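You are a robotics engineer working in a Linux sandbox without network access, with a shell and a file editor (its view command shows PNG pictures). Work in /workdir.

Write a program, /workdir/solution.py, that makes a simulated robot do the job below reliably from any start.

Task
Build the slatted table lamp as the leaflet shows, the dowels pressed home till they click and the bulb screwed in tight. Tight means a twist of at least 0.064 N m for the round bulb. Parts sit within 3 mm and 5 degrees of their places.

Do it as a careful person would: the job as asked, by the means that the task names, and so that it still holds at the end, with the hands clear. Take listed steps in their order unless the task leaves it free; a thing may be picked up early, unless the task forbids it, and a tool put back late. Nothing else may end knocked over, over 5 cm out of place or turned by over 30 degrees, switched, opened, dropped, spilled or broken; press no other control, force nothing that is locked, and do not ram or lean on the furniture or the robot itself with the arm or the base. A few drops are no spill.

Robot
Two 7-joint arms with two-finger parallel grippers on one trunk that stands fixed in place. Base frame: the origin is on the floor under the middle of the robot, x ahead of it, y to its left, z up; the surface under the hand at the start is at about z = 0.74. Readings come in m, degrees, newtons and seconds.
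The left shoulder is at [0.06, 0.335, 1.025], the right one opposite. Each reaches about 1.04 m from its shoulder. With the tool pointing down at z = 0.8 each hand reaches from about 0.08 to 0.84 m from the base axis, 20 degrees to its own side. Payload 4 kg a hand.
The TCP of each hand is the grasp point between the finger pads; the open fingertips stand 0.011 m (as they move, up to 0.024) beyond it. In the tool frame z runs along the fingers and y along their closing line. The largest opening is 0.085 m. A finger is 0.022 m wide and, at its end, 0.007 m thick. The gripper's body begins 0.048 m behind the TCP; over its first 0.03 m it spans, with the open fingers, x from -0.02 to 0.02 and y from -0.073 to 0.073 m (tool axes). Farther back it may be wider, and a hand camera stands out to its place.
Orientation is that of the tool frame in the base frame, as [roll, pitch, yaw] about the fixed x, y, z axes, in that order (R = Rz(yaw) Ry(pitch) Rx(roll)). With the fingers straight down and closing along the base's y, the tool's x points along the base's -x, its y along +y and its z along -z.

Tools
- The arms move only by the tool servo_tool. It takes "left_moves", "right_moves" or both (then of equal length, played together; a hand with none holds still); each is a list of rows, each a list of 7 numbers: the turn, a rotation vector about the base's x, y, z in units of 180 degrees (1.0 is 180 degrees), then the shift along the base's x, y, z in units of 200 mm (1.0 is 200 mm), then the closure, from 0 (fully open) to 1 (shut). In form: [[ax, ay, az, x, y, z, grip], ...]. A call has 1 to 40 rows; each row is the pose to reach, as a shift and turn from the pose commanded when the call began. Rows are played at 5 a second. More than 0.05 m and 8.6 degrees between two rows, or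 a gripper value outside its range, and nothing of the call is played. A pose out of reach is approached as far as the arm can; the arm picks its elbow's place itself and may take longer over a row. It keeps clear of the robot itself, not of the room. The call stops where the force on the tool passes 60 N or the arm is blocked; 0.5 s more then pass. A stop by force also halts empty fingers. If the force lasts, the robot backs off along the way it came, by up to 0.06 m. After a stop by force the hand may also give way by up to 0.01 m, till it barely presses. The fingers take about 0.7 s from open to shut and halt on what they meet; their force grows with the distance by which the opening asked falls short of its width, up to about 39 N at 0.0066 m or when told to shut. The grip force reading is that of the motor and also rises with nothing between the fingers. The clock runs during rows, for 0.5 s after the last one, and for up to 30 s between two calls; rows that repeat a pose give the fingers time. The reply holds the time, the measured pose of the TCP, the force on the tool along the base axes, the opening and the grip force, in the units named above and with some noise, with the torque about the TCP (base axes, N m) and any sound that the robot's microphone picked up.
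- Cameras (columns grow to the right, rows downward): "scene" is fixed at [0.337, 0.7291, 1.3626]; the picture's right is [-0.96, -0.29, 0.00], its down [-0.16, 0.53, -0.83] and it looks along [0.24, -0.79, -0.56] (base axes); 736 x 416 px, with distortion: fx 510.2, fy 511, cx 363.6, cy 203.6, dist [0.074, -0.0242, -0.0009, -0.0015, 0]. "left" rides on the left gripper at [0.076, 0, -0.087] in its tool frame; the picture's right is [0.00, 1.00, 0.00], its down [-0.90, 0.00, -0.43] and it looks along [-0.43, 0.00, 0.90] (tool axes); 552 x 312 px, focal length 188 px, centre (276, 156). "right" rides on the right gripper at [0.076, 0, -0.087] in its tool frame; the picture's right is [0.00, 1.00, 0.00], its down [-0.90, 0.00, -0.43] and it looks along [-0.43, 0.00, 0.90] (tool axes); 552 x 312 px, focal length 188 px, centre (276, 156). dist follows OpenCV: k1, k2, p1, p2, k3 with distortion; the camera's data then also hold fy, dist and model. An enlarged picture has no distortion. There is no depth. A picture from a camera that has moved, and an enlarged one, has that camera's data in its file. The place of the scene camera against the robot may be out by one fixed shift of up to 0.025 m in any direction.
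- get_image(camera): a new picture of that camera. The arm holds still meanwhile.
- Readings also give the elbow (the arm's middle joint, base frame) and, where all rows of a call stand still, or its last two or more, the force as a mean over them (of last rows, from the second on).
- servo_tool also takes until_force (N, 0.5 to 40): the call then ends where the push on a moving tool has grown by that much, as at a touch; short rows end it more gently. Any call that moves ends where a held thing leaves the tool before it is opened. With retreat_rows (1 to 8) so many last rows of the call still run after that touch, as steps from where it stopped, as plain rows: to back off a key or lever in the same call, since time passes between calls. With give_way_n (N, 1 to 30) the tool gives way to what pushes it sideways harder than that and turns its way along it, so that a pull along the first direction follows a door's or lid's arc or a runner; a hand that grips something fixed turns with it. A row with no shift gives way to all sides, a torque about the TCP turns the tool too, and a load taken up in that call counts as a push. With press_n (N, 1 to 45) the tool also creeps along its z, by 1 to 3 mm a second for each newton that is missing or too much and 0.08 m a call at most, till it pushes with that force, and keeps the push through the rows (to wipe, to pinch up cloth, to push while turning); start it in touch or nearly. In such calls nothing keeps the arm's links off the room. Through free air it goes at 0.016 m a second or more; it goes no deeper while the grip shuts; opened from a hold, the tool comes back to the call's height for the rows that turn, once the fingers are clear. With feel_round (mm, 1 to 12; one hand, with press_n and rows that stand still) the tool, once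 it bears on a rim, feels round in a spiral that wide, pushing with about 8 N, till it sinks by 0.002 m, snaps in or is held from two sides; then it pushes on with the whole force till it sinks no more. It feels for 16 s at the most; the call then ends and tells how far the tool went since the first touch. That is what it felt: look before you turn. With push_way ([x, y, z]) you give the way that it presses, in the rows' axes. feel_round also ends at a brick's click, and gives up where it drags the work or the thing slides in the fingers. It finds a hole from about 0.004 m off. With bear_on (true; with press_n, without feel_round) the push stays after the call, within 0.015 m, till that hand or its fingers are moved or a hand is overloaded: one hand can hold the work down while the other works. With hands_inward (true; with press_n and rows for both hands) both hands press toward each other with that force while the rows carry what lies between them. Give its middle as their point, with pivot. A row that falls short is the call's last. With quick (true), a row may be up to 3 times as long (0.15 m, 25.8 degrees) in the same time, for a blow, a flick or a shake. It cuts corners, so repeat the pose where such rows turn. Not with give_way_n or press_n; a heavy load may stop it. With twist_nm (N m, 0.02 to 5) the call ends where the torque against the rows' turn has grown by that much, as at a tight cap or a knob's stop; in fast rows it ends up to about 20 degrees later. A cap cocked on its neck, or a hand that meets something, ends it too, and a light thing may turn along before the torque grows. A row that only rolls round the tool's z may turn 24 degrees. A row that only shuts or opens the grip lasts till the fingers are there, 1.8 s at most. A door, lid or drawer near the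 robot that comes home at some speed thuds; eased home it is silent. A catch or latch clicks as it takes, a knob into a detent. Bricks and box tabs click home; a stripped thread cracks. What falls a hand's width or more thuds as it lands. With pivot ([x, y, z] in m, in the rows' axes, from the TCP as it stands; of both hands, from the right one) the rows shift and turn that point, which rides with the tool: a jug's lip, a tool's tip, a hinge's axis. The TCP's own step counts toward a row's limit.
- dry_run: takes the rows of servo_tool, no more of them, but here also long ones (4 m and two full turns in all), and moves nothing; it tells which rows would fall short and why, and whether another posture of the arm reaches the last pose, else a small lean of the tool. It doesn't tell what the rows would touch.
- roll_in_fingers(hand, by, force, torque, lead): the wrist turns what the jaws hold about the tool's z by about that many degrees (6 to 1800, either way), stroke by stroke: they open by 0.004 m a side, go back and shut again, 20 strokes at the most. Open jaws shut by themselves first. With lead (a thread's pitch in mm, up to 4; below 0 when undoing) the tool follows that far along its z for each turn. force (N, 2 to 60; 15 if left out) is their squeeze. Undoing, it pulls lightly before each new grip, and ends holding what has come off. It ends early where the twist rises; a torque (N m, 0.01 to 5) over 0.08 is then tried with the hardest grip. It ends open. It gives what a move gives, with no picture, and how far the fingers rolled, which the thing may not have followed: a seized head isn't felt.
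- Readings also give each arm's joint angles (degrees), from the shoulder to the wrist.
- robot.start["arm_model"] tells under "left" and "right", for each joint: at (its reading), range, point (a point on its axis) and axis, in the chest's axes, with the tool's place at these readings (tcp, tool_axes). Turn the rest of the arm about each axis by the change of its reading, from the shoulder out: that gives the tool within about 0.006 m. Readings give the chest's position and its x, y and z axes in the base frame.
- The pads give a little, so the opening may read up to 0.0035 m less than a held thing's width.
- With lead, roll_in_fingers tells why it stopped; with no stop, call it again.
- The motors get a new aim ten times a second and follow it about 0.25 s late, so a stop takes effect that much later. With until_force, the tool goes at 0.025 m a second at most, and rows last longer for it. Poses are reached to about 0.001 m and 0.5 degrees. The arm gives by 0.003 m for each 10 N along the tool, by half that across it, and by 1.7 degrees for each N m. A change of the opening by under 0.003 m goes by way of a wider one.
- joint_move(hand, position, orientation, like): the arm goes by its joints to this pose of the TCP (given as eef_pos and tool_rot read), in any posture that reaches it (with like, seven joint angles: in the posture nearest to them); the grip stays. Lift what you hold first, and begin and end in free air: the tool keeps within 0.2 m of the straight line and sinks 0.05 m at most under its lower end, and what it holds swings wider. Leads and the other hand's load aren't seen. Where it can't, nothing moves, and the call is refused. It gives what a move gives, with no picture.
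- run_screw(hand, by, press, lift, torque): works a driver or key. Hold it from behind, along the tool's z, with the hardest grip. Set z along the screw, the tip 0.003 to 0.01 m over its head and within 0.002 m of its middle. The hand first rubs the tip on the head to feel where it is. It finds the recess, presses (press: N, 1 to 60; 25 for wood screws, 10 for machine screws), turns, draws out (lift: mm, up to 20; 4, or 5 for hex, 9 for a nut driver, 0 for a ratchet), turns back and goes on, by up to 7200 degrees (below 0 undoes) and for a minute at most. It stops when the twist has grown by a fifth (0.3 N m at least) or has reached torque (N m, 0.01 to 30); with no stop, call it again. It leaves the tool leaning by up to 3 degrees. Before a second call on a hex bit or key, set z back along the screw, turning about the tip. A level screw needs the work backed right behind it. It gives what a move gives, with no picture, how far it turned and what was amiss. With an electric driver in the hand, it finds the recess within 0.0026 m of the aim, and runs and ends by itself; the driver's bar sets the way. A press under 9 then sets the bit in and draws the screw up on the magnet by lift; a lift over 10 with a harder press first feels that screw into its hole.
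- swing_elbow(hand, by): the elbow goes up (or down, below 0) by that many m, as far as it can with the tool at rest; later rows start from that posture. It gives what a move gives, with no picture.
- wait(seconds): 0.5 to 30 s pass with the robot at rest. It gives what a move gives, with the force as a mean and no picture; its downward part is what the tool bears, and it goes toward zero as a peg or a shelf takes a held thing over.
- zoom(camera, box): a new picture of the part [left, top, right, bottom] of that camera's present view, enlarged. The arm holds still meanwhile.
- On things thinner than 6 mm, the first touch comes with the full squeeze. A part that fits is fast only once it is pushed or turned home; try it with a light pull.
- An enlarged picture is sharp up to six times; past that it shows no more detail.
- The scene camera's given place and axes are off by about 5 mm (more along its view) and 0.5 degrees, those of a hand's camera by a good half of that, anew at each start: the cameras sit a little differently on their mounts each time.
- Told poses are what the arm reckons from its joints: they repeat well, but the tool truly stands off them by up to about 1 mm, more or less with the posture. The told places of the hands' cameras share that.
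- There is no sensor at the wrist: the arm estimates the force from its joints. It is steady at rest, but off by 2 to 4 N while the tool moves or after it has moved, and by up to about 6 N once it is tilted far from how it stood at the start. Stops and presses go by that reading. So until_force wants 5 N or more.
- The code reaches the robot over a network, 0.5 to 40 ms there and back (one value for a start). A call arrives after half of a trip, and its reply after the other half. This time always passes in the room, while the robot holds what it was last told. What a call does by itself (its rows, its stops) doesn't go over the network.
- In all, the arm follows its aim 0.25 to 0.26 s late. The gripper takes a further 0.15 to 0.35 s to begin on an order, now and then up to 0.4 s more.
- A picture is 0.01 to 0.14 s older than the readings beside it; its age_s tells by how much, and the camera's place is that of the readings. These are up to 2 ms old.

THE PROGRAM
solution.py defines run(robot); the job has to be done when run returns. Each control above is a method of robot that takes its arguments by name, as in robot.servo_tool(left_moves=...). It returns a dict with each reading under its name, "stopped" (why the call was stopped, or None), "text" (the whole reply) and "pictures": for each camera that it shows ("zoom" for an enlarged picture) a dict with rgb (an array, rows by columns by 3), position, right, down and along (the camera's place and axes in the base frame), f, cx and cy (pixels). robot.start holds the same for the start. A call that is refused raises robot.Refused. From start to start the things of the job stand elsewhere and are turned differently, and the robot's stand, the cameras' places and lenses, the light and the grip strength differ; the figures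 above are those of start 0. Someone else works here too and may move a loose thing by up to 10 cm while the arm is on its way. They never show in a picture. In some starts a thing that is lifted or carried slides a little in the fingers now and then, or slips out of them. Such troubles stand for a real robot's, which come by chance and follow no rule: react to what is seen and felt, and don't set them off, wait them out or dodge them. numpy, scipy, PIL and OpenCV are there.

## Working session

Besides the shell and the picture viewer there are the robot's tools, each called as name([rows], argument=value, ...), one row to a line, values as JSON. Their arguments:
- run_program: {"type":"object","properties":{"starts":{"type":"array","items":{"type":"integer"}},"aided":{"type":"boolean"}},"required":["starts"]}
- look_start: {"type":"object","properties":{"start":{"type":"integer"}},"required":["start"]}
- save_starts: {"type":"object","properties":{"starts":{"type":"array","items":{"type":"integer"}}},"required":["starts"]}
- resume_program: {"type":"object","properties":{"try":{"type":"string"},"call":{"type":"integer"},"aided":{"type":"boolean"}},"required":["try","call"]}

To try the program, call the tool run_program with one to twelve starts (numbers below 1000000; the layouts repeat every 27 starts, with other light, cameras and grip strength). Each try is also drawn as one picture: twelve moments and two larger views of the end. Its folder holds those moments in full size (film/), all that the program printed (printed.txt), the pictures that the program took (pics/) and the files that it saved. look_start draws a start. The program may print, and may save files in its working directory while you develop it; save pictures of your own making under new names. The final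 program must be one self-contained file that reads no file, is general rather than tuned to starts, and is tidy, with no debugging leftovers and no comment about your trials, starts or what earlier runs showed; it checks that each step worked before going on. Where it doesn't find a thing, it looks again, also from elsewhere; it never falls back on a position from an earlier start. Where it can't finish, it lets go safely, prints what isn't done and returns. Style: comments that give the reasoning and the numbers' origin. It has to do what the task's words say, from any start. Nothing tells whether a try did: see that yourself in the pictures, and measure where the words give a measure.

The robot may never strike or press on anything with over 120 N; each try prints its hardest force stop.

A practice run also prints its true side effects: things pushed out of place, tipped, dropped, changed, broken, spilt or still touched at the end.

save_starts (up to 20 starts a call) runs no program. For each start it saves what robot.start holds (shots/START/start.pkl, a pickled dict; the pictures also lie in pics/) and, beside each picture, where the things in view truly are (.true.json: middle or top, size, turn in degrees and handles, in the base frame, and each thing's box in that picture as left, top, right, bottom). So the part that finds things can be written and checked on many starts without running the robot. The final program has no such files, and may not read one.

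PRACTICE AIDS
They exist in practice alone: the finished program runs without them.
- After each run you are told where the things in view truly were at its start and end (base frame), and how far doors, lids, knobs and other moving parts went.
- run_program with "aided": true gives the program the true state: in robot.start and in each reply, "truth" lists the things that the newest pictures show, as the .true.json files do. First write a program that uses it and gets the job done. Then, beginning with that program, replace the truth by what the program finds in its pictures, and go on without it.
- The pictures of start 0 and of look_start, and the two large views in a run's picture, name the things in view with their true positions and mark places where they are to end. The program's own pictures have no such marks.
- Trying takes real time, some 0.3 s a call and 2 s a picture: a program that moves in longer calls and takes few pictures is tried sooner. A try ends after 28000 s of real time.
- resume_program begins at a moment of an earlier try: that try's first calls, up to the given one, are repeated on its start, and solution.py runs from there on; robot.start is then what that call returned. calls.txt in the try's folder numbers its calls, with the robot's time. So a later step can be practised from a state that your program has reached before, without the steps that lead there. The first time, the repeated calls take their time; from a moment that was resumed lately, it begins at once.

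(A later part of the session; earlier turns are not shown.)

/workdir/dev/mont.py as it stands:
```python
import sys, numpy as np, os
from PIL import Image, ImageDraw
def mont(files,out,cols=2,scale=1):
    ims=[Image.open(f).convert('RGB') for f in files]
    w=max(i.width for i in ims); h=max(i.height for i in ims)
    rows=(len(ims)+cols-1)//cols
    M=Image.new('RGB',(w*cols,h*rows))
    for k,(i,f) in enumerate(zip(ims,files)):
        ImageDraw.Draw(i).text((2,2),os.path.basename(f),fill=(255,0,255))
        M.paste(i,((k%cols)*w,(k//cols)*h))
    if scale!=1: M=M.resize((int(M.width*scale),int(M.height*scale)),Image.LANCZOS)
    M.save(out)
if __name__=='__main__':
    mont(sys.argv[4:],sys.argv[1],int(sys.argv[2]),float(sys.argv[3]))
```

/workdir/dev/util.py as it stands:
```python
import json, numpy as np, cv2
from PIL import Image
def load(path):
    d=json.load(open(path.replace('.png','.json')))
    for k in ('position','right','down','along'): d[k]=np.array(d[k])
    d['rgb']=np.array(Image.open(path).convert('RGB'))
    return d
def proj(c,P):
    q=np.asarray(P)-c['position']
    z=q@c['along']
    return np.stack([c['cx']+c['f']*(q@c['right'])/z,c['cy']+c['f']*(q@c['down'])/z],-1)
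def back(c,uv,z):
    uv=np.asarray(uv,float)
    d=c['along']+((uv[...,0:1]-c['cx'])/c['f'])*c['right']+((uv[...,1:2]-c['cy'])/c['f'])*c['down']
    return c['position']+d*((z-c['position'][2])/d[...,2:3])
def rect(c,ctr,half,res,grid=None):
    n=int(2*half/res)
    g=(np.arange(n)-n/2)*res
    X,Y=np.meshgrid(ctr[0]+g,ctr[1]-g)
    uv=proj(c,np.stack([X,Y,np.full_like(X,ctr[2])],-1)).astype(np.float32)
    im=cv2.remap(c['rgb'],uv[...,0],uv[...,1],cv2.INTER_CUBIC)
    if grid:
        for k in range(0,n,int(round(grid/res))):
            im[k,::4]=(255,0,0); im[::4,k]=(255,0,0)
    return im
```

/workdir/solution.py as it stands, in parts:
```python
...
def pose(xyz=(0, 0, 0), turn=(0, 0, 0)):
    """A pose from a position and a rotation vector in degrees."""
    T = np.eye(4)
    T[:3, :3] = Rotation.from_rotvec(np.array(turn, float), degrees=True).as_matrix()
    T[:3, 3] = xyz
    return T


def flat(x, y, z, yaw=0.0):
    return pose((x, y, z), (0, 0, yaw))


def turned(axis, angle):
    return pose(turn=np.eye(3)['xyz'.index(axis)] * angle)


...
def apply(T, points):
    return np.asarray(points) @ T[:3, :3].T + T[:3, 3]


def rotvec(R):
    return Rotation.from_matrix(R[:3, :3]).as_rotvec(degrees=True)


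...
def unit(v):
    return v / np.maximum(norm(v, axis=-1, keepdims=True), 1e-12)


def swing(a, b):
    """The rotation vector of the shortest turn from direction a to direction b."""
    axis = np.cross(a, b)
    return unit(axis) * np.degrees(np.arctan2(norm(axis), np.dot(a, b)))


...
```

View /tmp/m.png

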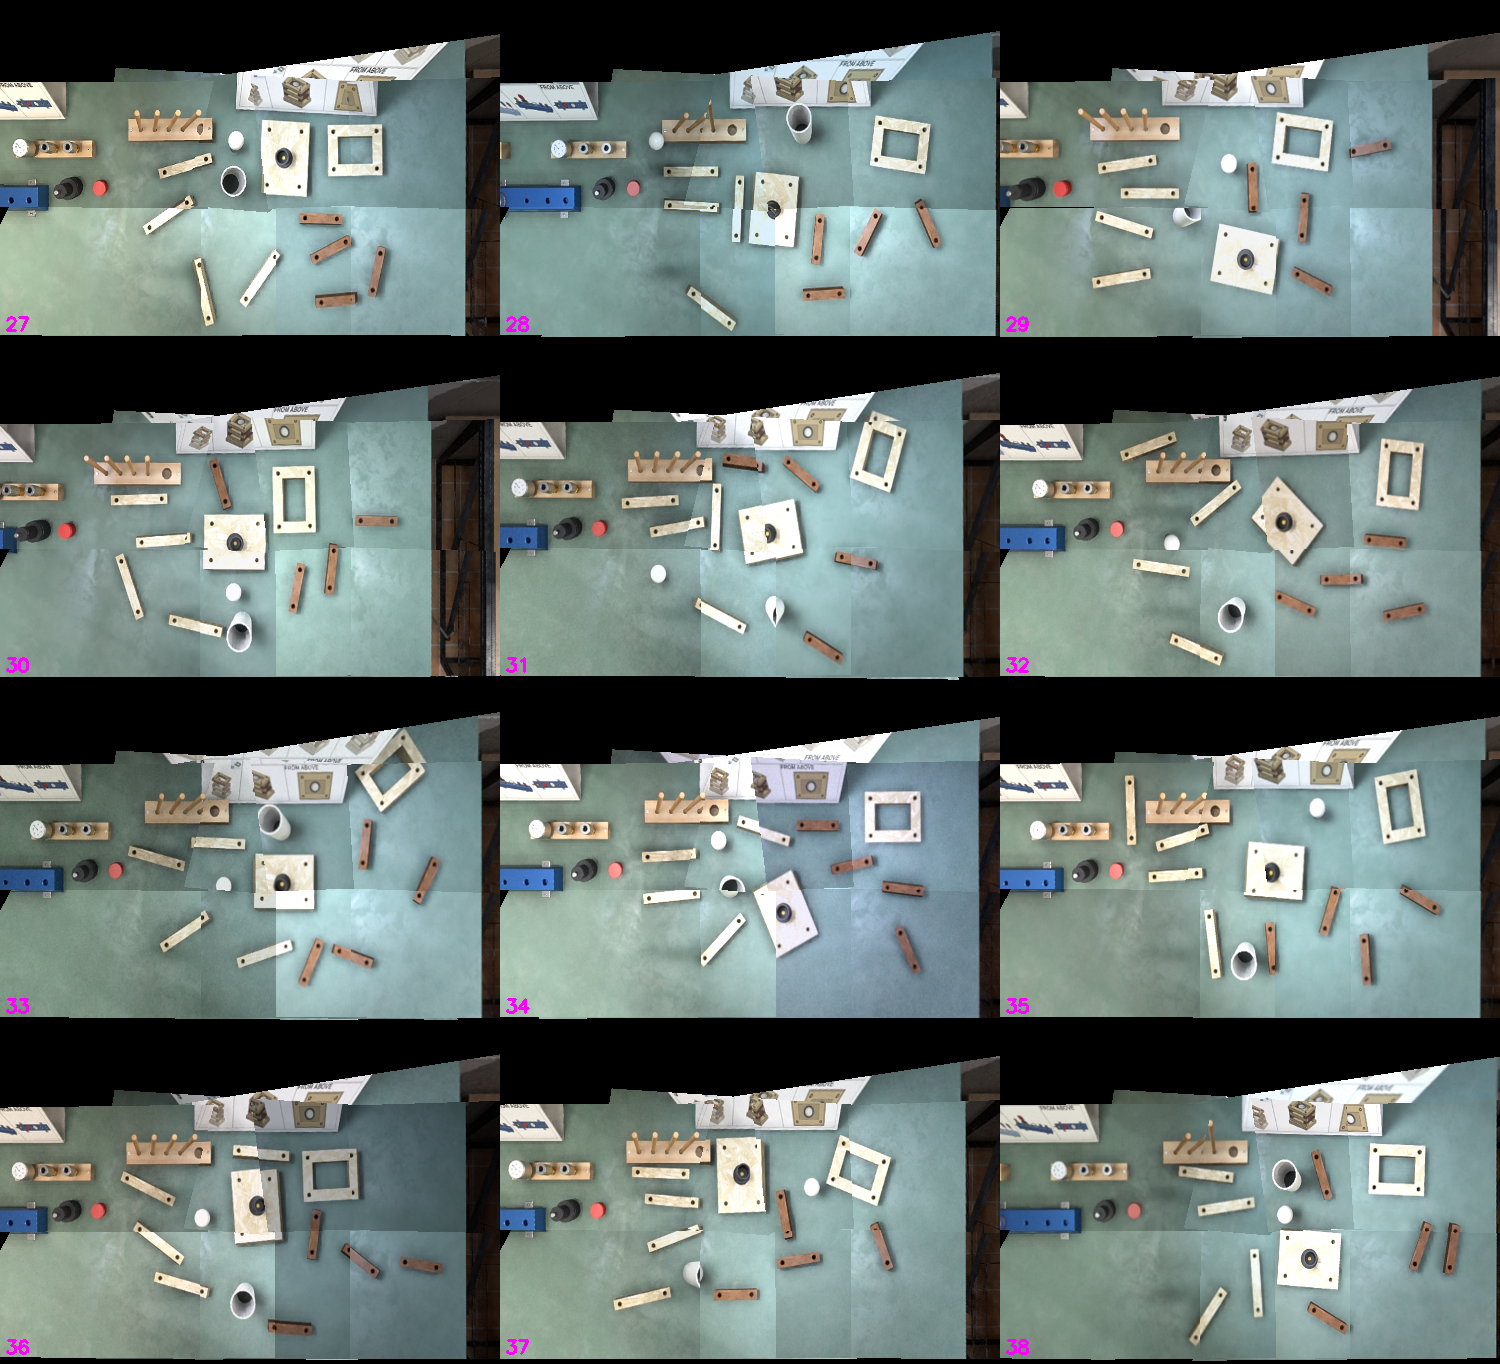

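```bash
cd /workdir; cat > /tmp/a.py <<'E'
import sys; sys.path.insert(0,'dev')
from util import *
np.set_printoptions(precision=4,suppress=True)
d='runs/008_start7/pics/'
def ray(c,uv): return c['along']+((uv[0]-c['cx'])/c['f'])*c['right']+((uv[1]-c['cy'])/c['f'])*c['down']
def aty(c,uv,y): r=ray(c,uv); return c['position']+r*(y-c['position'][1])/r[1]
m=lambda x,y,ox,oy:((x-ox)/1.4,(y-oy)/1.4)
c=load(d+'022_left.png'); a=back(c,m(1047,912,773,874),0.74); b=back(c,m(1036,1108,773,874),0.74); print(a,b, aty(c,m(775,1082,773,874),b[1]), back(c,m(911,1139,773,874),0.74))
c=load(d+'010_left.png'); a=back(c,m(551,144,0,0),0.74); print(a,aty(c,m(617,241,0,0),a[1]))
c=load(d+'024_left.png'); print('back foot',back(c,m(39,1519,0,1310),0.74))
for z in (0.756,0.76,0.764,0.768):
  c=load(d+'022_left.png'); print(z,[back(c,m(x,y,773,874),z)[:2] for x,y in ((1037,1058),(1073,1056),(1075,1257),(1031,1257),(1055,1084),(1053,1122))])
  c=load(d+'024_left.png'); print(z,[back(c,m(x,y,0,1310),z)[:2] for x,y in ((268,1440),(320,1440),(288,1470),(277,1519),(264,1565))])
E
python3 /tmp/a.py; python3 dev/mont.py /tmp/m.png 2 1 start0/pics/000_scene.png shots/6/pics/000_scene.png
```

```text
[ 0.8091 -0.2753  0.74  ] [0.8166 0.1287 0.74  ] [0.9616 0.1287 0.9095] [1.0121 0.1463 0.74  ]
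[ 0.9325 -0.4805  0.74  ] [ 1.1229 -0.4805  1.0253]
back foot [1.0079 0.1473 0.74  ]
0.756 [array([0.8083, 0.0563]), array([0.7525, 0.0634]), array([0.7531, 0.3208]), array([0.8061, 0.3158]), array([0.7796, 0.1032]), array([0.7818, 0.1585])]
0.756 [array([0.8047, 0.0603]), array([0.75  , 0.0603]), array([0.7762, 0.1014]), array([0.7758, 0.1572]), array([0.7776, 0.1998])]
0.76 [array([0.8058, 0.0588]), array([0.7507, 0.0657]), array([0.7514, 0.3201]), array([0.8037, 0.3151]), array([0.7775, 0.1051]), array([0.7796, 0.1597])]
0.76 [array([0.8021, 0.0647]), array([0.7486, 0.0647]), array([0.7743, 0.105 ]), array([0.7738, 0.1596]), array([0.7756, 0.2013])]
0.764 [array([0.8034, 0.0612]), array([0.7489, 0.0681]), array([0.7496, 0.3193]), array([0.8013, 0.3144]), array([0.7754, 0.107 ]), array([0.7775, 0.1609])]
0.764 [array([0.7996, 0.069 ]), array([0.7472, 0.0691]), array([0.7723, 0.1085]), array([0.7719, 0.162 ]), array([0.7736, 0.2028])]
0.768 [array([0.8009, 0.0637]), array([0.7472, 0.0705]), array([0.7478, 0.3185]), array([0.7989, 0.3137]), array([0.7733, 0.1088]), array([0.7754, 0.1621])]
0.768 [array([0.7971, 0.0734]), array([0.7458, 0.0735]), array([0.7704, 0.112 ]), array([0.77  , 0.1644]), array([0.7716, 0.2044])]
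```

View /tmp/m.png

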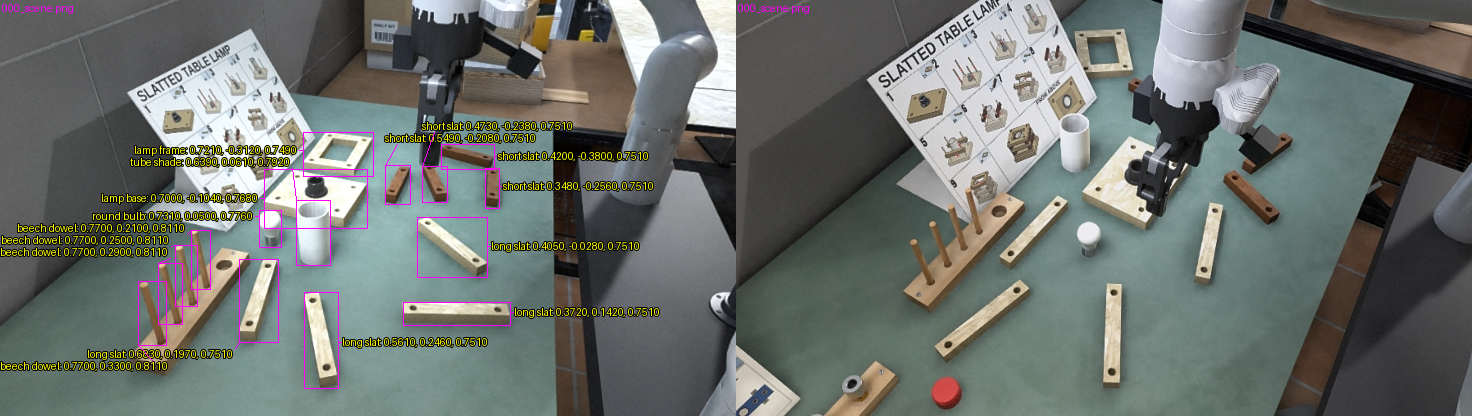

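```bash
cd /workdir
cat > src/10_head.py <<'E'
from functools import lru_cache
from itertools import combinations, product

import cv2
import numpy as np
from numpy.linalg import inv, norm
from scipy.optimize import least_squares
from scipy.spatial import ConvexHull
from scipy.spatial.transform import Rotation

MM = 0.001
X, Y, UP = np.eye(3)
TABLE = 0.74                                # height of the table top
WORK_AREA = ((0.27, 1.0), (-0.72, 0.62))    # the part of the table that the arms can serve


E
cat > src/30_shapes.py <<'E'
# ---------------------------------------------------------------- shapes

def block(x, y, z):
    """Corners of a box; each side is a (from, to) in mm, or a size about the origin."""
    return MM * np.array(list(product(*[s if np.ndim(s) else (-s / 2, s / 2) for s in (x, y, z)])))


def circle(radius, z, centre=(0, 0), count=24):
    a = np.arange(count) * 2 * np.pi / count
    return MM * np.c_[centre[0] + radius * np.cos(a), centre[1] + radius * np.sin(a), 0 * a + z]


def lathe(*profile):
    """Corners of a round body from its (radius, height) pairs in mm."""
    return np.vstack([circle(radius, z) for radius, z in profile])


def chop(pairs, step=5 * MM):
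    """Lines, given by their ends, cut into short pieces: an array of pieces x 2 x 3."""
    cuts = [np.linspace(a, b, max(1, round(norm(b - a) / step)) + 1) for a, b in pairs]
    return np.concatenate([np.stack([c[:-1], c[1:]], 1) for c in cuts])


def loop(corners):
    return chop(zip(corners, np.roll(corners, 1, 0)))


def box_edges(corners):
    return chop((a, b) for a, b in combinations(corners, 2) if np.sum(a != b) == 1)


def hole_rims(centres, radius, *heights):
    return [loop(circle(radius, z, centre, 12)) for centre in centres for z in heights]


class Shape:
    """Convex solids, which hide and obstruct, and the sharp edges that show on them.

    The outline of a round solid depends on the viewpoint, so it is worked out per picture.
    """

    def __init__(self, name, blocks=(), rounds=(), edges=()):
        self.name, self.rounds, self.solids = name, rounds, [*blocks, *rounds]
        self.edges = np.concatenate([np.zeros((0, 2, 3)), *edges])
        hulls = [ConvexHull(corners) for corners in self.solids]
        self.planes = [np.unique(hull.equations.round(6), axis=0) for hull in hulls]
        skin = np.vstack([chop(hull.points[np.vstack([hull.simplices[:, :2], hull.simplices[:, 1:]])])
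                          .reshape(-1, 3) for hull in hulls] + self.solids)
        self.skin = skin[np.unique((skin / (3 * MM)).round(), axis=0, return_index=True)[1]]
        self.corners = np.vstack(self.solids)
        self.middle = (self.corners.min(0) + self.corners.max(0)) / 2
        self.radius = norm(self.corners - self.middle, axis=1).max()


class Thing:
    """A shape at a pose in the base frame."""

    def __init__(self, shape, T):
        self.shape, self.T = shape, T

    @property
    def middle(self):
        return apply(self.T, self.shape.middle)

    @property
    def corners(self):
        return apply(self.T, self.shape.corners)

    def lines(self, eye):
        """Pieces of the sharp edges and of the outlines seen from eye, hidden ones included."""
        pieces = [apply(self.T, self.shape.edges)]
        for corners in self.shape.rounds:
            corners = apply(self.T, corners)
            view = apply(inv(pose(eye, swing(UP, unit(corners.mean(0) - eye)))), corners)
            rim = cv2.convexHull(np.float32(view[:, :2] / view[:, 2:]), returnPoints=False)
            pieces.append(loop(corners[rim[:, 0]]))
        return np.concatenate(pieces)

    def hides(self, points, eye, grow):
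        """Which points this thing, grown all round, hides. The lens's own housing doesn't."""
        local = inv(self.T)
        far = apply(local, points)
        near = apply(local, eye + 0.03 * unit(points - eye))
        hidden = np.zeros(len(points), bool)
        passing = norm(np.cross(unit(near - far), self.shape.middle - far), axis=1)
        rays = np.flatnonzero(passing < self.shape.radius + grow)
        for planes in self.shape.planes if len(rays) else ():
            # A ray hits a convex solid if it has entered every face before it leaves one.
            a, b = (end[rays] @ planes[:, :3].T + planes[:, 3] - grow for end in (far, near))
            crossing = a / np.where(a == b, 1e-12, a - b)
            enters = np.where(a >= b, crossing, 0).max(1, initial=0)
            leaves = np.where(a < b, crossing, 1).min(1, initial=1)
            hidden[rays] |= enters < leaves
        return hidden

    def distance(self, points):
        """Least distance of the points from this thing; short rather than long at corners."""
        local = apply(inv(self.T), points)
        local = local[norm(local - self.shape.middle, axis=1) < self.shape.radius + FAR]
        return min((local @ planes[:, :3].T + planes[:, 3]).max(1).min(initial=FAR)
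                   for planes in self.shape.planes)


FAR = 0.07      # gaps wider than this are not told apart


def gap(thing, others):
    """The narrowest gap between a thing and the others; below zero where they overlap."""
    gaps, skin = [FAR], apply(thing.T, thing.shape.skin)
    for other in others:
        if norm(other.middle - thing.middle) < other.shape.radius + thing.shape.radius + FAR:
            gaps += [other.distance(skin), thing.distance(apply(other.T, other.shape.skin))]
    return min(gaps)


def slat(name, length):
    body, holes = block(length, 24, (0, 22)), [(s * (length / 2 - 17), 0) for s in (-1, 1)]
    return Shape(name, [body], edges=[box_edges(body), *hole_rims(holes, 5.6, 0, 22)])


# The kit, measured in close-up pictures (mm). A part's origin is the middle of its underside.
HOLES = list(product((-65, 65), (-45, 45)))
BASE = Shape('base', [block(176, 136, (0, 26))], [lathe((17, 26), (17, 56))],
             [box_edges(block(176, 136, (0, 26))), *hole_rims(HOLES, 5.2, 26)])
DOWEL = Shape('dowel', rounds=[lathe((3.8, 0), (5, 1.5), (5, 128.5), (3.8, 130))])
BULB = Shape('bulb', rounds=[
    lathe(*[(20 * np.cos(a), 52 + 20 * np.sin(a)) for a in np.radians(range(-50, 90, 15))]),
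    lathe((12.7, 0), (12.7, 20), (14.5, 36))])
TUBE = Shape('tube shade', rounds=[lathe((28, 0), (28, 104))],
             edges=[loop(circle(r, z)) for r in (25, 28) for z in (0, 104)])
LONG, SHORT = slat('long slat', 164), slat('short slat', 124)
FRAME = Shape('frame', [block(164, side, (0, 18)) for side in ((-62, -32), (32, 62))]
              + [block(side, 124, (0, 18)) for side in ((-82, -52), (52, 82))],
              edges=[box_edges(block(164, 124, (0, 18))), box_edges(block(104, 64, (0, 18))),
                     *hole_rims(HOLES, 5.6, 0, 18)])

# What stands about: the dowels' rack, and the leaflet's board, which leans back from its foot.
RACK = Shape('rack', [block(250, 52, (0, 26))], edges=[box_edges(block(250, 52, (0, 26)))])
BOARD = MM * np.array([(0, -200, 0), (0, 200, 0), (185, 200, 240), (185, -200, 240)])
LEAFLET = Shape('leaflet', [np.vstack([BOARD, BOARD * (1, 1, 0)])], edges=[loop(BOARD)])


def fingertip(opening):
    """How far the fingertips stand beyond the TCP: each finger swings on a 57 mm link."""
    return np.sqrt(0.0571 ** 2 - (opening / 2 - 0.0049) ** 2) - 0.032


@lru_cache(None)
def gripper(opening_mm):
    """The hand in its tool frame, from the data sheet and side views by the other hand (mm)."""
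    pad, tip = opening_mm / 2, fingertip(opening_mm * MM) / MM
    pieces = [
        [block(22, (pad, pad + 7), (tip - 40, tip)), block(22, (pad, pad + 13), (tip - 40, tip - 10))],
        [block(39, (pad + 1, pad + 13), (tip - 48, tip - 40)), block(39, (6, 19), (-88, -78))],
        [block(27, (pad + 7, pad + 28), (tip - 54, tip - 45)), block(27, (30, 69), (-82, -70))]]
    fingers = [np.vstack(piece) * (1, side, 1) for piece in pieces for side in (-1, 1)]
    palm = np.vstack([block(32, 50, (-60, -50)), block(40, 92, (-105, -80))])
    return Shape('hand', fingers + [
        palm, lathe((42, -100), (45, -300))[::2], block((-57, -30), 40, (-130, -85)),
        block((55, 100), 40, (-125, -85)), block((30, 85), 100, (-185, -135))])


def hand_at(T, opening):
    return Thing(gripper(round(opening / MM)), T)


E
cat > src/40_vision.py <<'E'
# ---------------------------------------------------------------- fitting shapes to pictures

EDGE = 0.12     # a step in colour of this share of the brightness is an edge rather than grain


class Picture:
    """A hand camera's picture. in_front is the hand and its load as they stood for it."""

    def __init__(self, data, arm, in_front):
        self.rgb, self.arm, self.in_front = np.float32(data['rgb']), arm, in_front
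        self.f, self.centre = data['f'], np.array([data['cx'], data['cy']])
        self.size = np.array(self.rgb.shape[1::-1])
        self.told = pose(data['position'])
        self.told[:3, :3] = np.transpose([data[axis] for axis in ('right', 'down', 'along')])
        # Brightness and two colour differences; red against green tells wood from the table.
        mix = np.float32([[1 / 3, 1 / 3, 1 / 3], [2, -2, 0], [0, -1, 1]])
        self.colour = cv2.GaussianBlur(self.rgb @ mix.T, (0, 0), 0.6)

    @property
    def T(self):
        return self.told @ self.arm.mount

    def project(self, points, T=None):
        local = apply(inv(self.T if T is None else T), points)
        return self.centre + self.f * local[..., :2] / np.maximum(local[..., 2:], 1e-3)

    def shows(self, points):
        pixels = self.project(points)
        return ((pixels > 2) & (pixels < self.size - 3)).all(-1)

    @cached_property
    def foreground(self):
        """Per pixel: +1 on a thing, -1 on the table, 0 where the hand is in the way.

        Every part is redder than the table, in shadow and in glare too; white parts that
        burn out lose their colour, but are far brighter.
        """
        u, v = np.meshgrid(*[np.arange(1.5, n, 4) for n in self.size])
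        rays = np.stack([u - self.centre[0], v - self.centre[1], 0 * u + self.f], -1) @ self.T[:3, :3].T
        eye = self.T[:3, 3]
        spots = (eye + rays * (eye[2] - TABLE) / np.maximum(-rays[..., 2:], 1)).reshape(-1, 3)
        hand = np.any([thing.hides(spots, eye, 2 * MM) for thing in self.in_front], 0)
        table = (~hand & inside(spots)).reshape(u.shape)
        logs = np.log(cv2.GaussianBlur(self.rgb, (0, 0), 0.8) + 8)
        red, bright = logs[..., 0] - logs[..., 1], logs.mean(2)
        red, bright = (a - np.percentile(a[2::4, 2::4][table], 40) for a in (red, bright))
        sure = np.clip(np.maximum((red - 0.06) / 0.03, (bright - 0.55) / 0.1), -1, 1)
        return np.float32(sure * cv2.resize(np.float32(~hand).reshape(u.shape), self.size))


def inside(points, margin=0.0):
    low, high = np.transpose(WORK_AREA)
    return ((points[..., :2] > low + margin) & (points[..., :2] < high - margin)).all(-1)


class Trace:
    """The lines of a group of things that a picture should show, and what it does show."""

    def __init__(self, group, picture, others):
        self.picture, eye = picture, picture.T[:3, 3]
        lines = np.concatenate([thing.lines(eye) for thing in group])
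        points = lines.mean(1)
        end_on = np.abs(np.sum(unit(lines[:, 1] - lines[:, 0]) * unit(points - eye), 1)) > 0.95
        lines = lines[picture.shows(points) & ~end_on]
        # Shrunk, a thing doesn't hide its own edges; grown, another one hides doubtful ones.
        for things, grow in ((group, -0.5 * MM), (others, 1.5 * MM)):
            for thing in things:
                lines = lines[~thing.hides(lines.mean(1), eye, grow)]
        self.lines, self.points = lines, lines.mean(1)
        self.mm = MM * picture.f / norm(self.points - eye, axis=1)      # pixels per mm

    def scan(self, shift, reach):
        """Edge strength across each shifted line, in half pixels as far as reach pixels."""
        a, b = self.picture.project(apply(shift, self.lines)).transpose(1, 0, 2)
        self.pixels, self.normals = (a + b) / 2, unit(b - a)[:, ::-1] * (1, -1)
        steps = np.arange(-2 * np.ceil(reach) - 2, 2 * np.ceil(reach) + 3) / 2
        across = self.normals[:, None] * steps[:, None]
        colour = np.mean([cv2.remap(self.picture.colour, np.float32((a + w * (b - a))[:, None] + across),
                                    None, cv2.INTER_LINEAR, borderMode=cv2.BORDER_REPLICATE)
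                          for w in (1 / 6, 1 / 2, 5 / 6)], 0)
        brightness = colour[..., :1].mean(1) + 15
        return steps[2:-2], norm(colour[:, 4:] - colour[:, :-4], axis=2) / brightness

    def offsets(self, shift, camera=None):
        """How far the shifted lines stand across those of the last scan, in pixels."""
        pixels = self.picture.project(apply(shift, self.points), camera)
        return np.sum((pixels - self.pixels) * self.normals, 1)

    def match(self, shift, gate):
        """Pair each shifted line with the best edge within about gate mm, if there is one."""
        width = np.maximum(gate * self.mm, 1.2)[:, None]
        steps, strength = self.scan(shift, width.max() + 1)
        before, here, after = strength[:, :-2], strength[:, 1:-1], strength[:, 2:]
        where = steps[1:-1] + (after - before) / np.maximum(4 * (2 * here - before - after), 1e-6)
        peak = (here >= before) & (here > after) & (here > EDGE) & (np.abs(where) < width)
        merit = np.where(peak, here / (here + EDGE) * (1 - 0.5 * (where / width) ** 2), 0)
        self.found = peak.any(1)
        self.edges = where[np.arange(len(where)), merit.argmax(1)]

    def misfit(self, shift, camera=None):
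        """Distances from the paired edges, in units of their scatter (0.4 pixels + 0.2 mm)."""
        return ((self.offsets(shift, camera) - self.edges) / (0.4 + 0.2 * self.mm))[self.found]


def freedoms(frame, shifts, turns, lever):
    """A function from numbers (mm) to a small motion along and about the named axes of frame.

    A turn is counted by the way that it moves a point lever metres from the frame's origin.
    """
    columns = ['xyz'.index(a) for a in shifts] + [3 + 'xyz'.index(a) for a in turns]
    back = inv(frame)

    def motion(numbers):
        twist = np.zeros(6)
        twist[columns] = MM * np.asarray(numbers)
        return frame @ pose(twist[:3], np.degrees(twist[3:] / lever)) @ back

    motion.count = len(columns)
    return motion


def sliding(thing):
    """What a thing on the table can do. Turning a round one about its axis changes nothing."""
    on_end = thing.shape in (DOWEL, BULB, TUBE) and abs(thing.T[2, 2]) > 0.9
    return freedoms(pose(thing.middle), 'xy', '' if on_end else 'z', thing.shape.radius)


def fit(group, pictures, others, motion, reach):
    """Move a rigid group of things by up to reach mm so that its lines lie on the edges seen.

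    Returns the motion, the share of the lines that then lie on an edge, and their number.
    """
    traces = [Trace(group, p, [t for t in [*others, *p.in_front] if t not in group]) for p in pictures]
    traces = [trace for trace in traces if len(trace.lines) > 3]
    numbers = np.zeros(motion.count)
    if not traces:
        return np.eye(4), 0.0, 0
    # Parallel edges lie a few mm apart, so all motions on a grid are tried, coarse to fine.
    while reach > 1.5:
        step = reach / 7
        grid = step * (np.indices([15] * motion.count).reshape(motion.count, -1).T - 7)
        votes = -1e-3 * norm(grid, axis=1)
        for trace in traces:
            steps, strength = trace.scan(motion(numbers), 1.8 * reach * trace.mm.max())
            slack = 1 + 2 * round(step * trace.mm.mean())
            strength = cv2.dilate(np.float32(strength ** 2 / (strength ** 2 + EDGE ** 2)), np.ones((1, slack)))
            rates = np.array([trace.offsets(motion(numbers + one)) for one in np.eye(motion.count)])
            cells = np.clip(2 * (grid @ rates - steps[0]) + 0.5, 0, len(steps) - 1).astype(int)
            votes += strength[np.arange(len(strength)), cells].sum(1)
        numbers, reach = numbers + grid[votes.argmax()], 1.5 * step
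    # Then each line is drawn to its edge; what the picture leaves open stays as it is.
    for gate in (1.5, 0.8):
        start = numbers
        for trace in traces:
            trace.match(motion(start), gate)
        numbers = start + least_squares(
            lambda more: np.concatenate([more, *[t.misfit(motion(start + more)) for t in traces]]),
            0 * start, loss='cauchy', max_nfev=8).x
    for trace in traces:
        trace.match(motion(numbers), 0.8)
    found = np.concatenate([trace.found for trace in traces])
    return motion(numbers), found.mean(), len(found)


E
cat > src/50_detect.py <<'E'
# ---------------------------------------------------------------- finding things on the table

CELL = 3 * MM
GRID = np.stack(np.meshgrid(*[np.arange(*span, CELL) for span in WORK_AREA], [0.0], indexing='ij'), -1)[:, :, 0]


def lying(shape, axis, angle):
    """The pose of a shape tipped over, resting on z = 0 with its middle over the origin."""
    tipped = Thing(shape, turned(axis, angle))
    return pose((*-tipped.middle[:2], -tipped.corners[:, 2].min())) @ tipped.T


# How each thing can rest, the heights (mm) at which it fills its footprint, and the turn after
# which it looks the same. The first posture is the one in which it is delivered.
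POSTURES = {
    BASE: [(np.eye(4), (0, 26), 180)],
    FRAME: [(np.eye(4), (0, 18), 180)],
    LONG: [(np.eye(4), (0, 22), 180), (lying(LONG, 'x', 90), (0, 22), 180)],
    SHORT: [(np.eye(4), (0, 22), 180), (lying(SHORT, 'x', 90), (0, 22), 180)],
    TUBE: [(np.eye(4), (0, 104), 0), (lying(TUBE, 'y', 90), (26,), 180)],
    BULB: [(np.eye(4), (52,), 0), (lying(BULB, 'y', 82), (18,), 360)],
    DOWEL: [(pose((0, 0, 6 * MM)), (60, 130), 0), (lying(DOWEL, 'y', 90), (5,), 180)],
    RACK: [(np.eye(4), (0, 26), 180)],
    LEAFLET: [(np.eye(4), (0,), 360)],
}


def plan_view(pictures, heights):
    """Per cell of the table: towards +1 if something fills it at all these heights, else -1."""
    total, weight = 0.0, 1e-3
    for picture in pictures:
        layers = [cv2.remap(picture.foreground, np.float32(picture.project(GRID + UP * (TABLE + h * MM))),
                            None, cv2.INTER_LINEAR) for h in heights]
        # Steep views count most: flat ones are coarse, and tall things cover much of them.
        steep = unit(picture.T[:3, 3] - GRID - UP * TABLE)[..., 2] ** 4
        total = total + steep * np.min(layers, 0)
        weight = weight + steep * np.abs(np.min(layers, 0))
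    return np.float32(total / (weight + 0.05))


def footprint(thing):
    """The cells round the origin that a thing covers."""
    half = int(norm(thing.corners[:, :2], axis=1).max() / CELL) + 5
    mask = np.zeros((2 * half + 1,) * 2, np.uint8)
    for corners in thing.shape.solids:
        cells = apply(thing.T, corners)[:, 1::-1] / CELL * 8 + half * 8 + 3.5
        mask = np.maximum(mask, cv2.resize(cv2.fillConvexPoly(
            np.zeros(np.multiply(mask.shape, 8), np.uint8), cv2.convexHull(np.int32(cells.round())), 255),
            mask.shape, interpolation=cv2.INTER_AREA))
    return np.float32(mask) / 255


def likely_places(shape, posture, pictures, count):
    """Where a footprint is filled and the 9 mm round it are bare table, the best first."""
    rest, heights, period = posture
    plan = plan_view(pictures, heights)
    yaws, scores = np.arange(0, period or 1, 5), []
    for yaw in yaws:
        core = footprint(Thing(shape, turned('z', yaw) @ rest))
        band = cv2.dilate(core, cv2.getStructuringElement(cv2.MORPH_ELLIPSE, (7, 7))) - core
        scores.append(cv2.filter2D(plan, -1, (core / core.sum() - band / band.sum()) / 2,
                                   borderType=cv2.BORDER_CONSTANT))
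    best, turn = np.max(scores, 0), np.argmax(scores, 0)
    peaks = np.argwhere((best == cv2.dilate(best, np.ones((7, 7)))) & (best > 0.2))
    peaks = sorted(map(tuple, peaks), key=lambda cell: -best[cell])[:count]
    return [(Thing(shape, flat(*GRID[cell][:2], TABLE, yaws[turn[cell]]) @ rest), best[cell]) for cell in peaks]


E
sed -i 's/from functools import lru_cache/from functools import cached_property, lru_cache/' src/10_head.py
cat > dev/build.sh <<'E'
#!/bin/bash
cd /workdir; cat src/*.py > solution.py; [ "$1" = dev ] && cat dev/hooks.py >> solution.py; python3 -m py_compile solution.py; wc -l solution.py
E
chmod +x dev/build.sh
cat > dev/off.py <<'E'
# offline helpers
import glob, pickle, time, sys
exec(''.join(open(f).read() for f in sorted(glob.glob('/workdir/src/*.py'))))
from PIL import Image
np.set_printoptions(precision=4,suppress=True,linewidth=200)
class FA:
    def __init__(s): s.mount=np.eye(4)
NAMES={'lamp base':BASE,'tube shade':TUBE,'round bulb':BULB,'long slat':LONG,'short slat':SHORT,'lamp frame':FRAME,'beech dowel':DOWEL}
def survey(s):
    S=pickle.load(open(f'/workdir/runs/007_start{s}/survey.pkl','rb')); A={'left':FA(),'right':FA()}
    P=[Picture(e['pic'],A[e['hand']],[hand_at(e['T'],min(e['w'],0.085))]) for e in S]
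    tr={}
    for e in S:
        for t in e['truth'] or []:
            if t['name'] in NAMES: tr[(t['name'],tuple(t['centre']))]=Thing(NAMES[t['name']],flat(*t['centre'][:2],t['foot_top_z'][0],t['yaw']))
    return P,list(tr.values()),A
def draw(p,things,scale=2,others=(),hand=False):
    im=cv2.resize(np.uint8(p.rgb),None,fx=scale,fy=scale,interpolation=cv2.INTER_CUBIC)
    for t in things:
        tr=Trace([t],p,[o for o in [*things,*others,*p.in_front] if o is not t])
        if len(tr.lines)==0: continue
        tr.match(np.eye(4),0.8)
        for q,f in zip(tr.pixels,tr.found): cv2.circle(im,np.int32(((q+0.5)*scale-0.5)*16),14,(0,0,255) if f else (255,0,0),-1,cv2.LINE_AA,4)
    if hand:
        h=p.in_front[0]
        for c in h.shape.solids[:7]:
            w=apply(h.T,c); H=ConvexHull(w); seg=chop(w[np.vstack([H.simplices[:,:2],H.simplices[:,1:],H.simplices[:,::2]])],0.002).reshape(-1,3)
            seg=seg[apply(inv(p.T),seg)[:,2]>0.01]
            if len(seg): cv2.polylines(im,[cv2.convexHull(np.int32((p.project(seg)+0.5)*scale))],True,(255,255,0),1)
    return im
def save(ims,cols,out='/tmp/m.png'):
    while len(ims)%cols: ims.append(0*ims[0])
    Image.fromarray(np.vstack([np.hstack(ims[i:i+cols]) for i in range(0,len(ims),cols)])).save(out)
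E
cat > /tmp/a.py <<'E'
exec(open('/workdir/dev/off.py').read())
P,T,A=survey(33)
print([(s.name,len(s.skin),[len(p) for p in s.planes]) for s in POSTURES],len(gripper(40).skin))
for t in T:
    t0=time.time(); M,sup,n=fit([t],P[0:8:2],T,sliding(t),10); print(t.shape.name,np.round((apply(M,t.middle)-t.middle)*1000,1),np.round(rotvec(M)[2],1),round(sup,2),n,round(time.time()-t0,2)); t.T=M@t.T
fg=lambda p:cv2.resize(np.uint8(np.repeat(p.foreground[...,None]*127+128,3,2)),None,fx=1.4,fy=1.4)
save([draw(P[6],T,1.4,hand=True),fg(P[6]),draw(P[5],T,1.4),fg(P[4])],2)
E
python3 /tmp/a.py
```

```text
[('base', 616, [6, 26]), ('frame', 649, [6, 6, 6, 6]), ('long slat', 196, [6]), ('short slat', 159, [6]), ('tube shade', 818, [26]), ('bulb', 468, [218, 26]), ('dowel', 278, [74]), ('rack', 315, [6]), ('leaflet', 679, [5])] 2322
base [ 1.5 -0.2  0. ] -0.1 0.73 713 0.09
tube shade [ 1.9 -1.4  0. ] 0.0 0.79 203 0.02
long slat [1.9 1.8 0. ] 0.2 0.78 396 0.04
long slat [1.1 1.  0. ] -0.3 0.91 285 0.03
short slat [ 0.  -1.9  0. ] -1.2 0.82 302 0.04
short slat [ 2.  -1.4  0. ] -0.4 0.98 126 0.02
long slat [1.3 0.6 0. ] -0.0 0.9 445 0.05
long slat [1.  2.8 0. ] -0.1 0.95 284 0.03
short slat [ 1.8 -0.1  0. ] 0.7 0.96 175 0.02
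short slat [ 1.  -2.4  0. ] -0.3 0.95 126 0.02
frame [ 3.1 -2.6  0. ] -0.5 0.78 335 0.05
dowel [2.8 3.9 0. ] 0.0 0.62 107 0.02
dowel [0.9 1.3 0. ] 0.0 0.67 130 0.02
dowel [1.1 1.3 0. ] 0.0 0.7 148 0.02
dowel [1.1 1.3 0. ] 0.0 0.7 148 0.02
bulb [ 0.7 -0.9  0. ] 0.0 0.71 95 0.03
```

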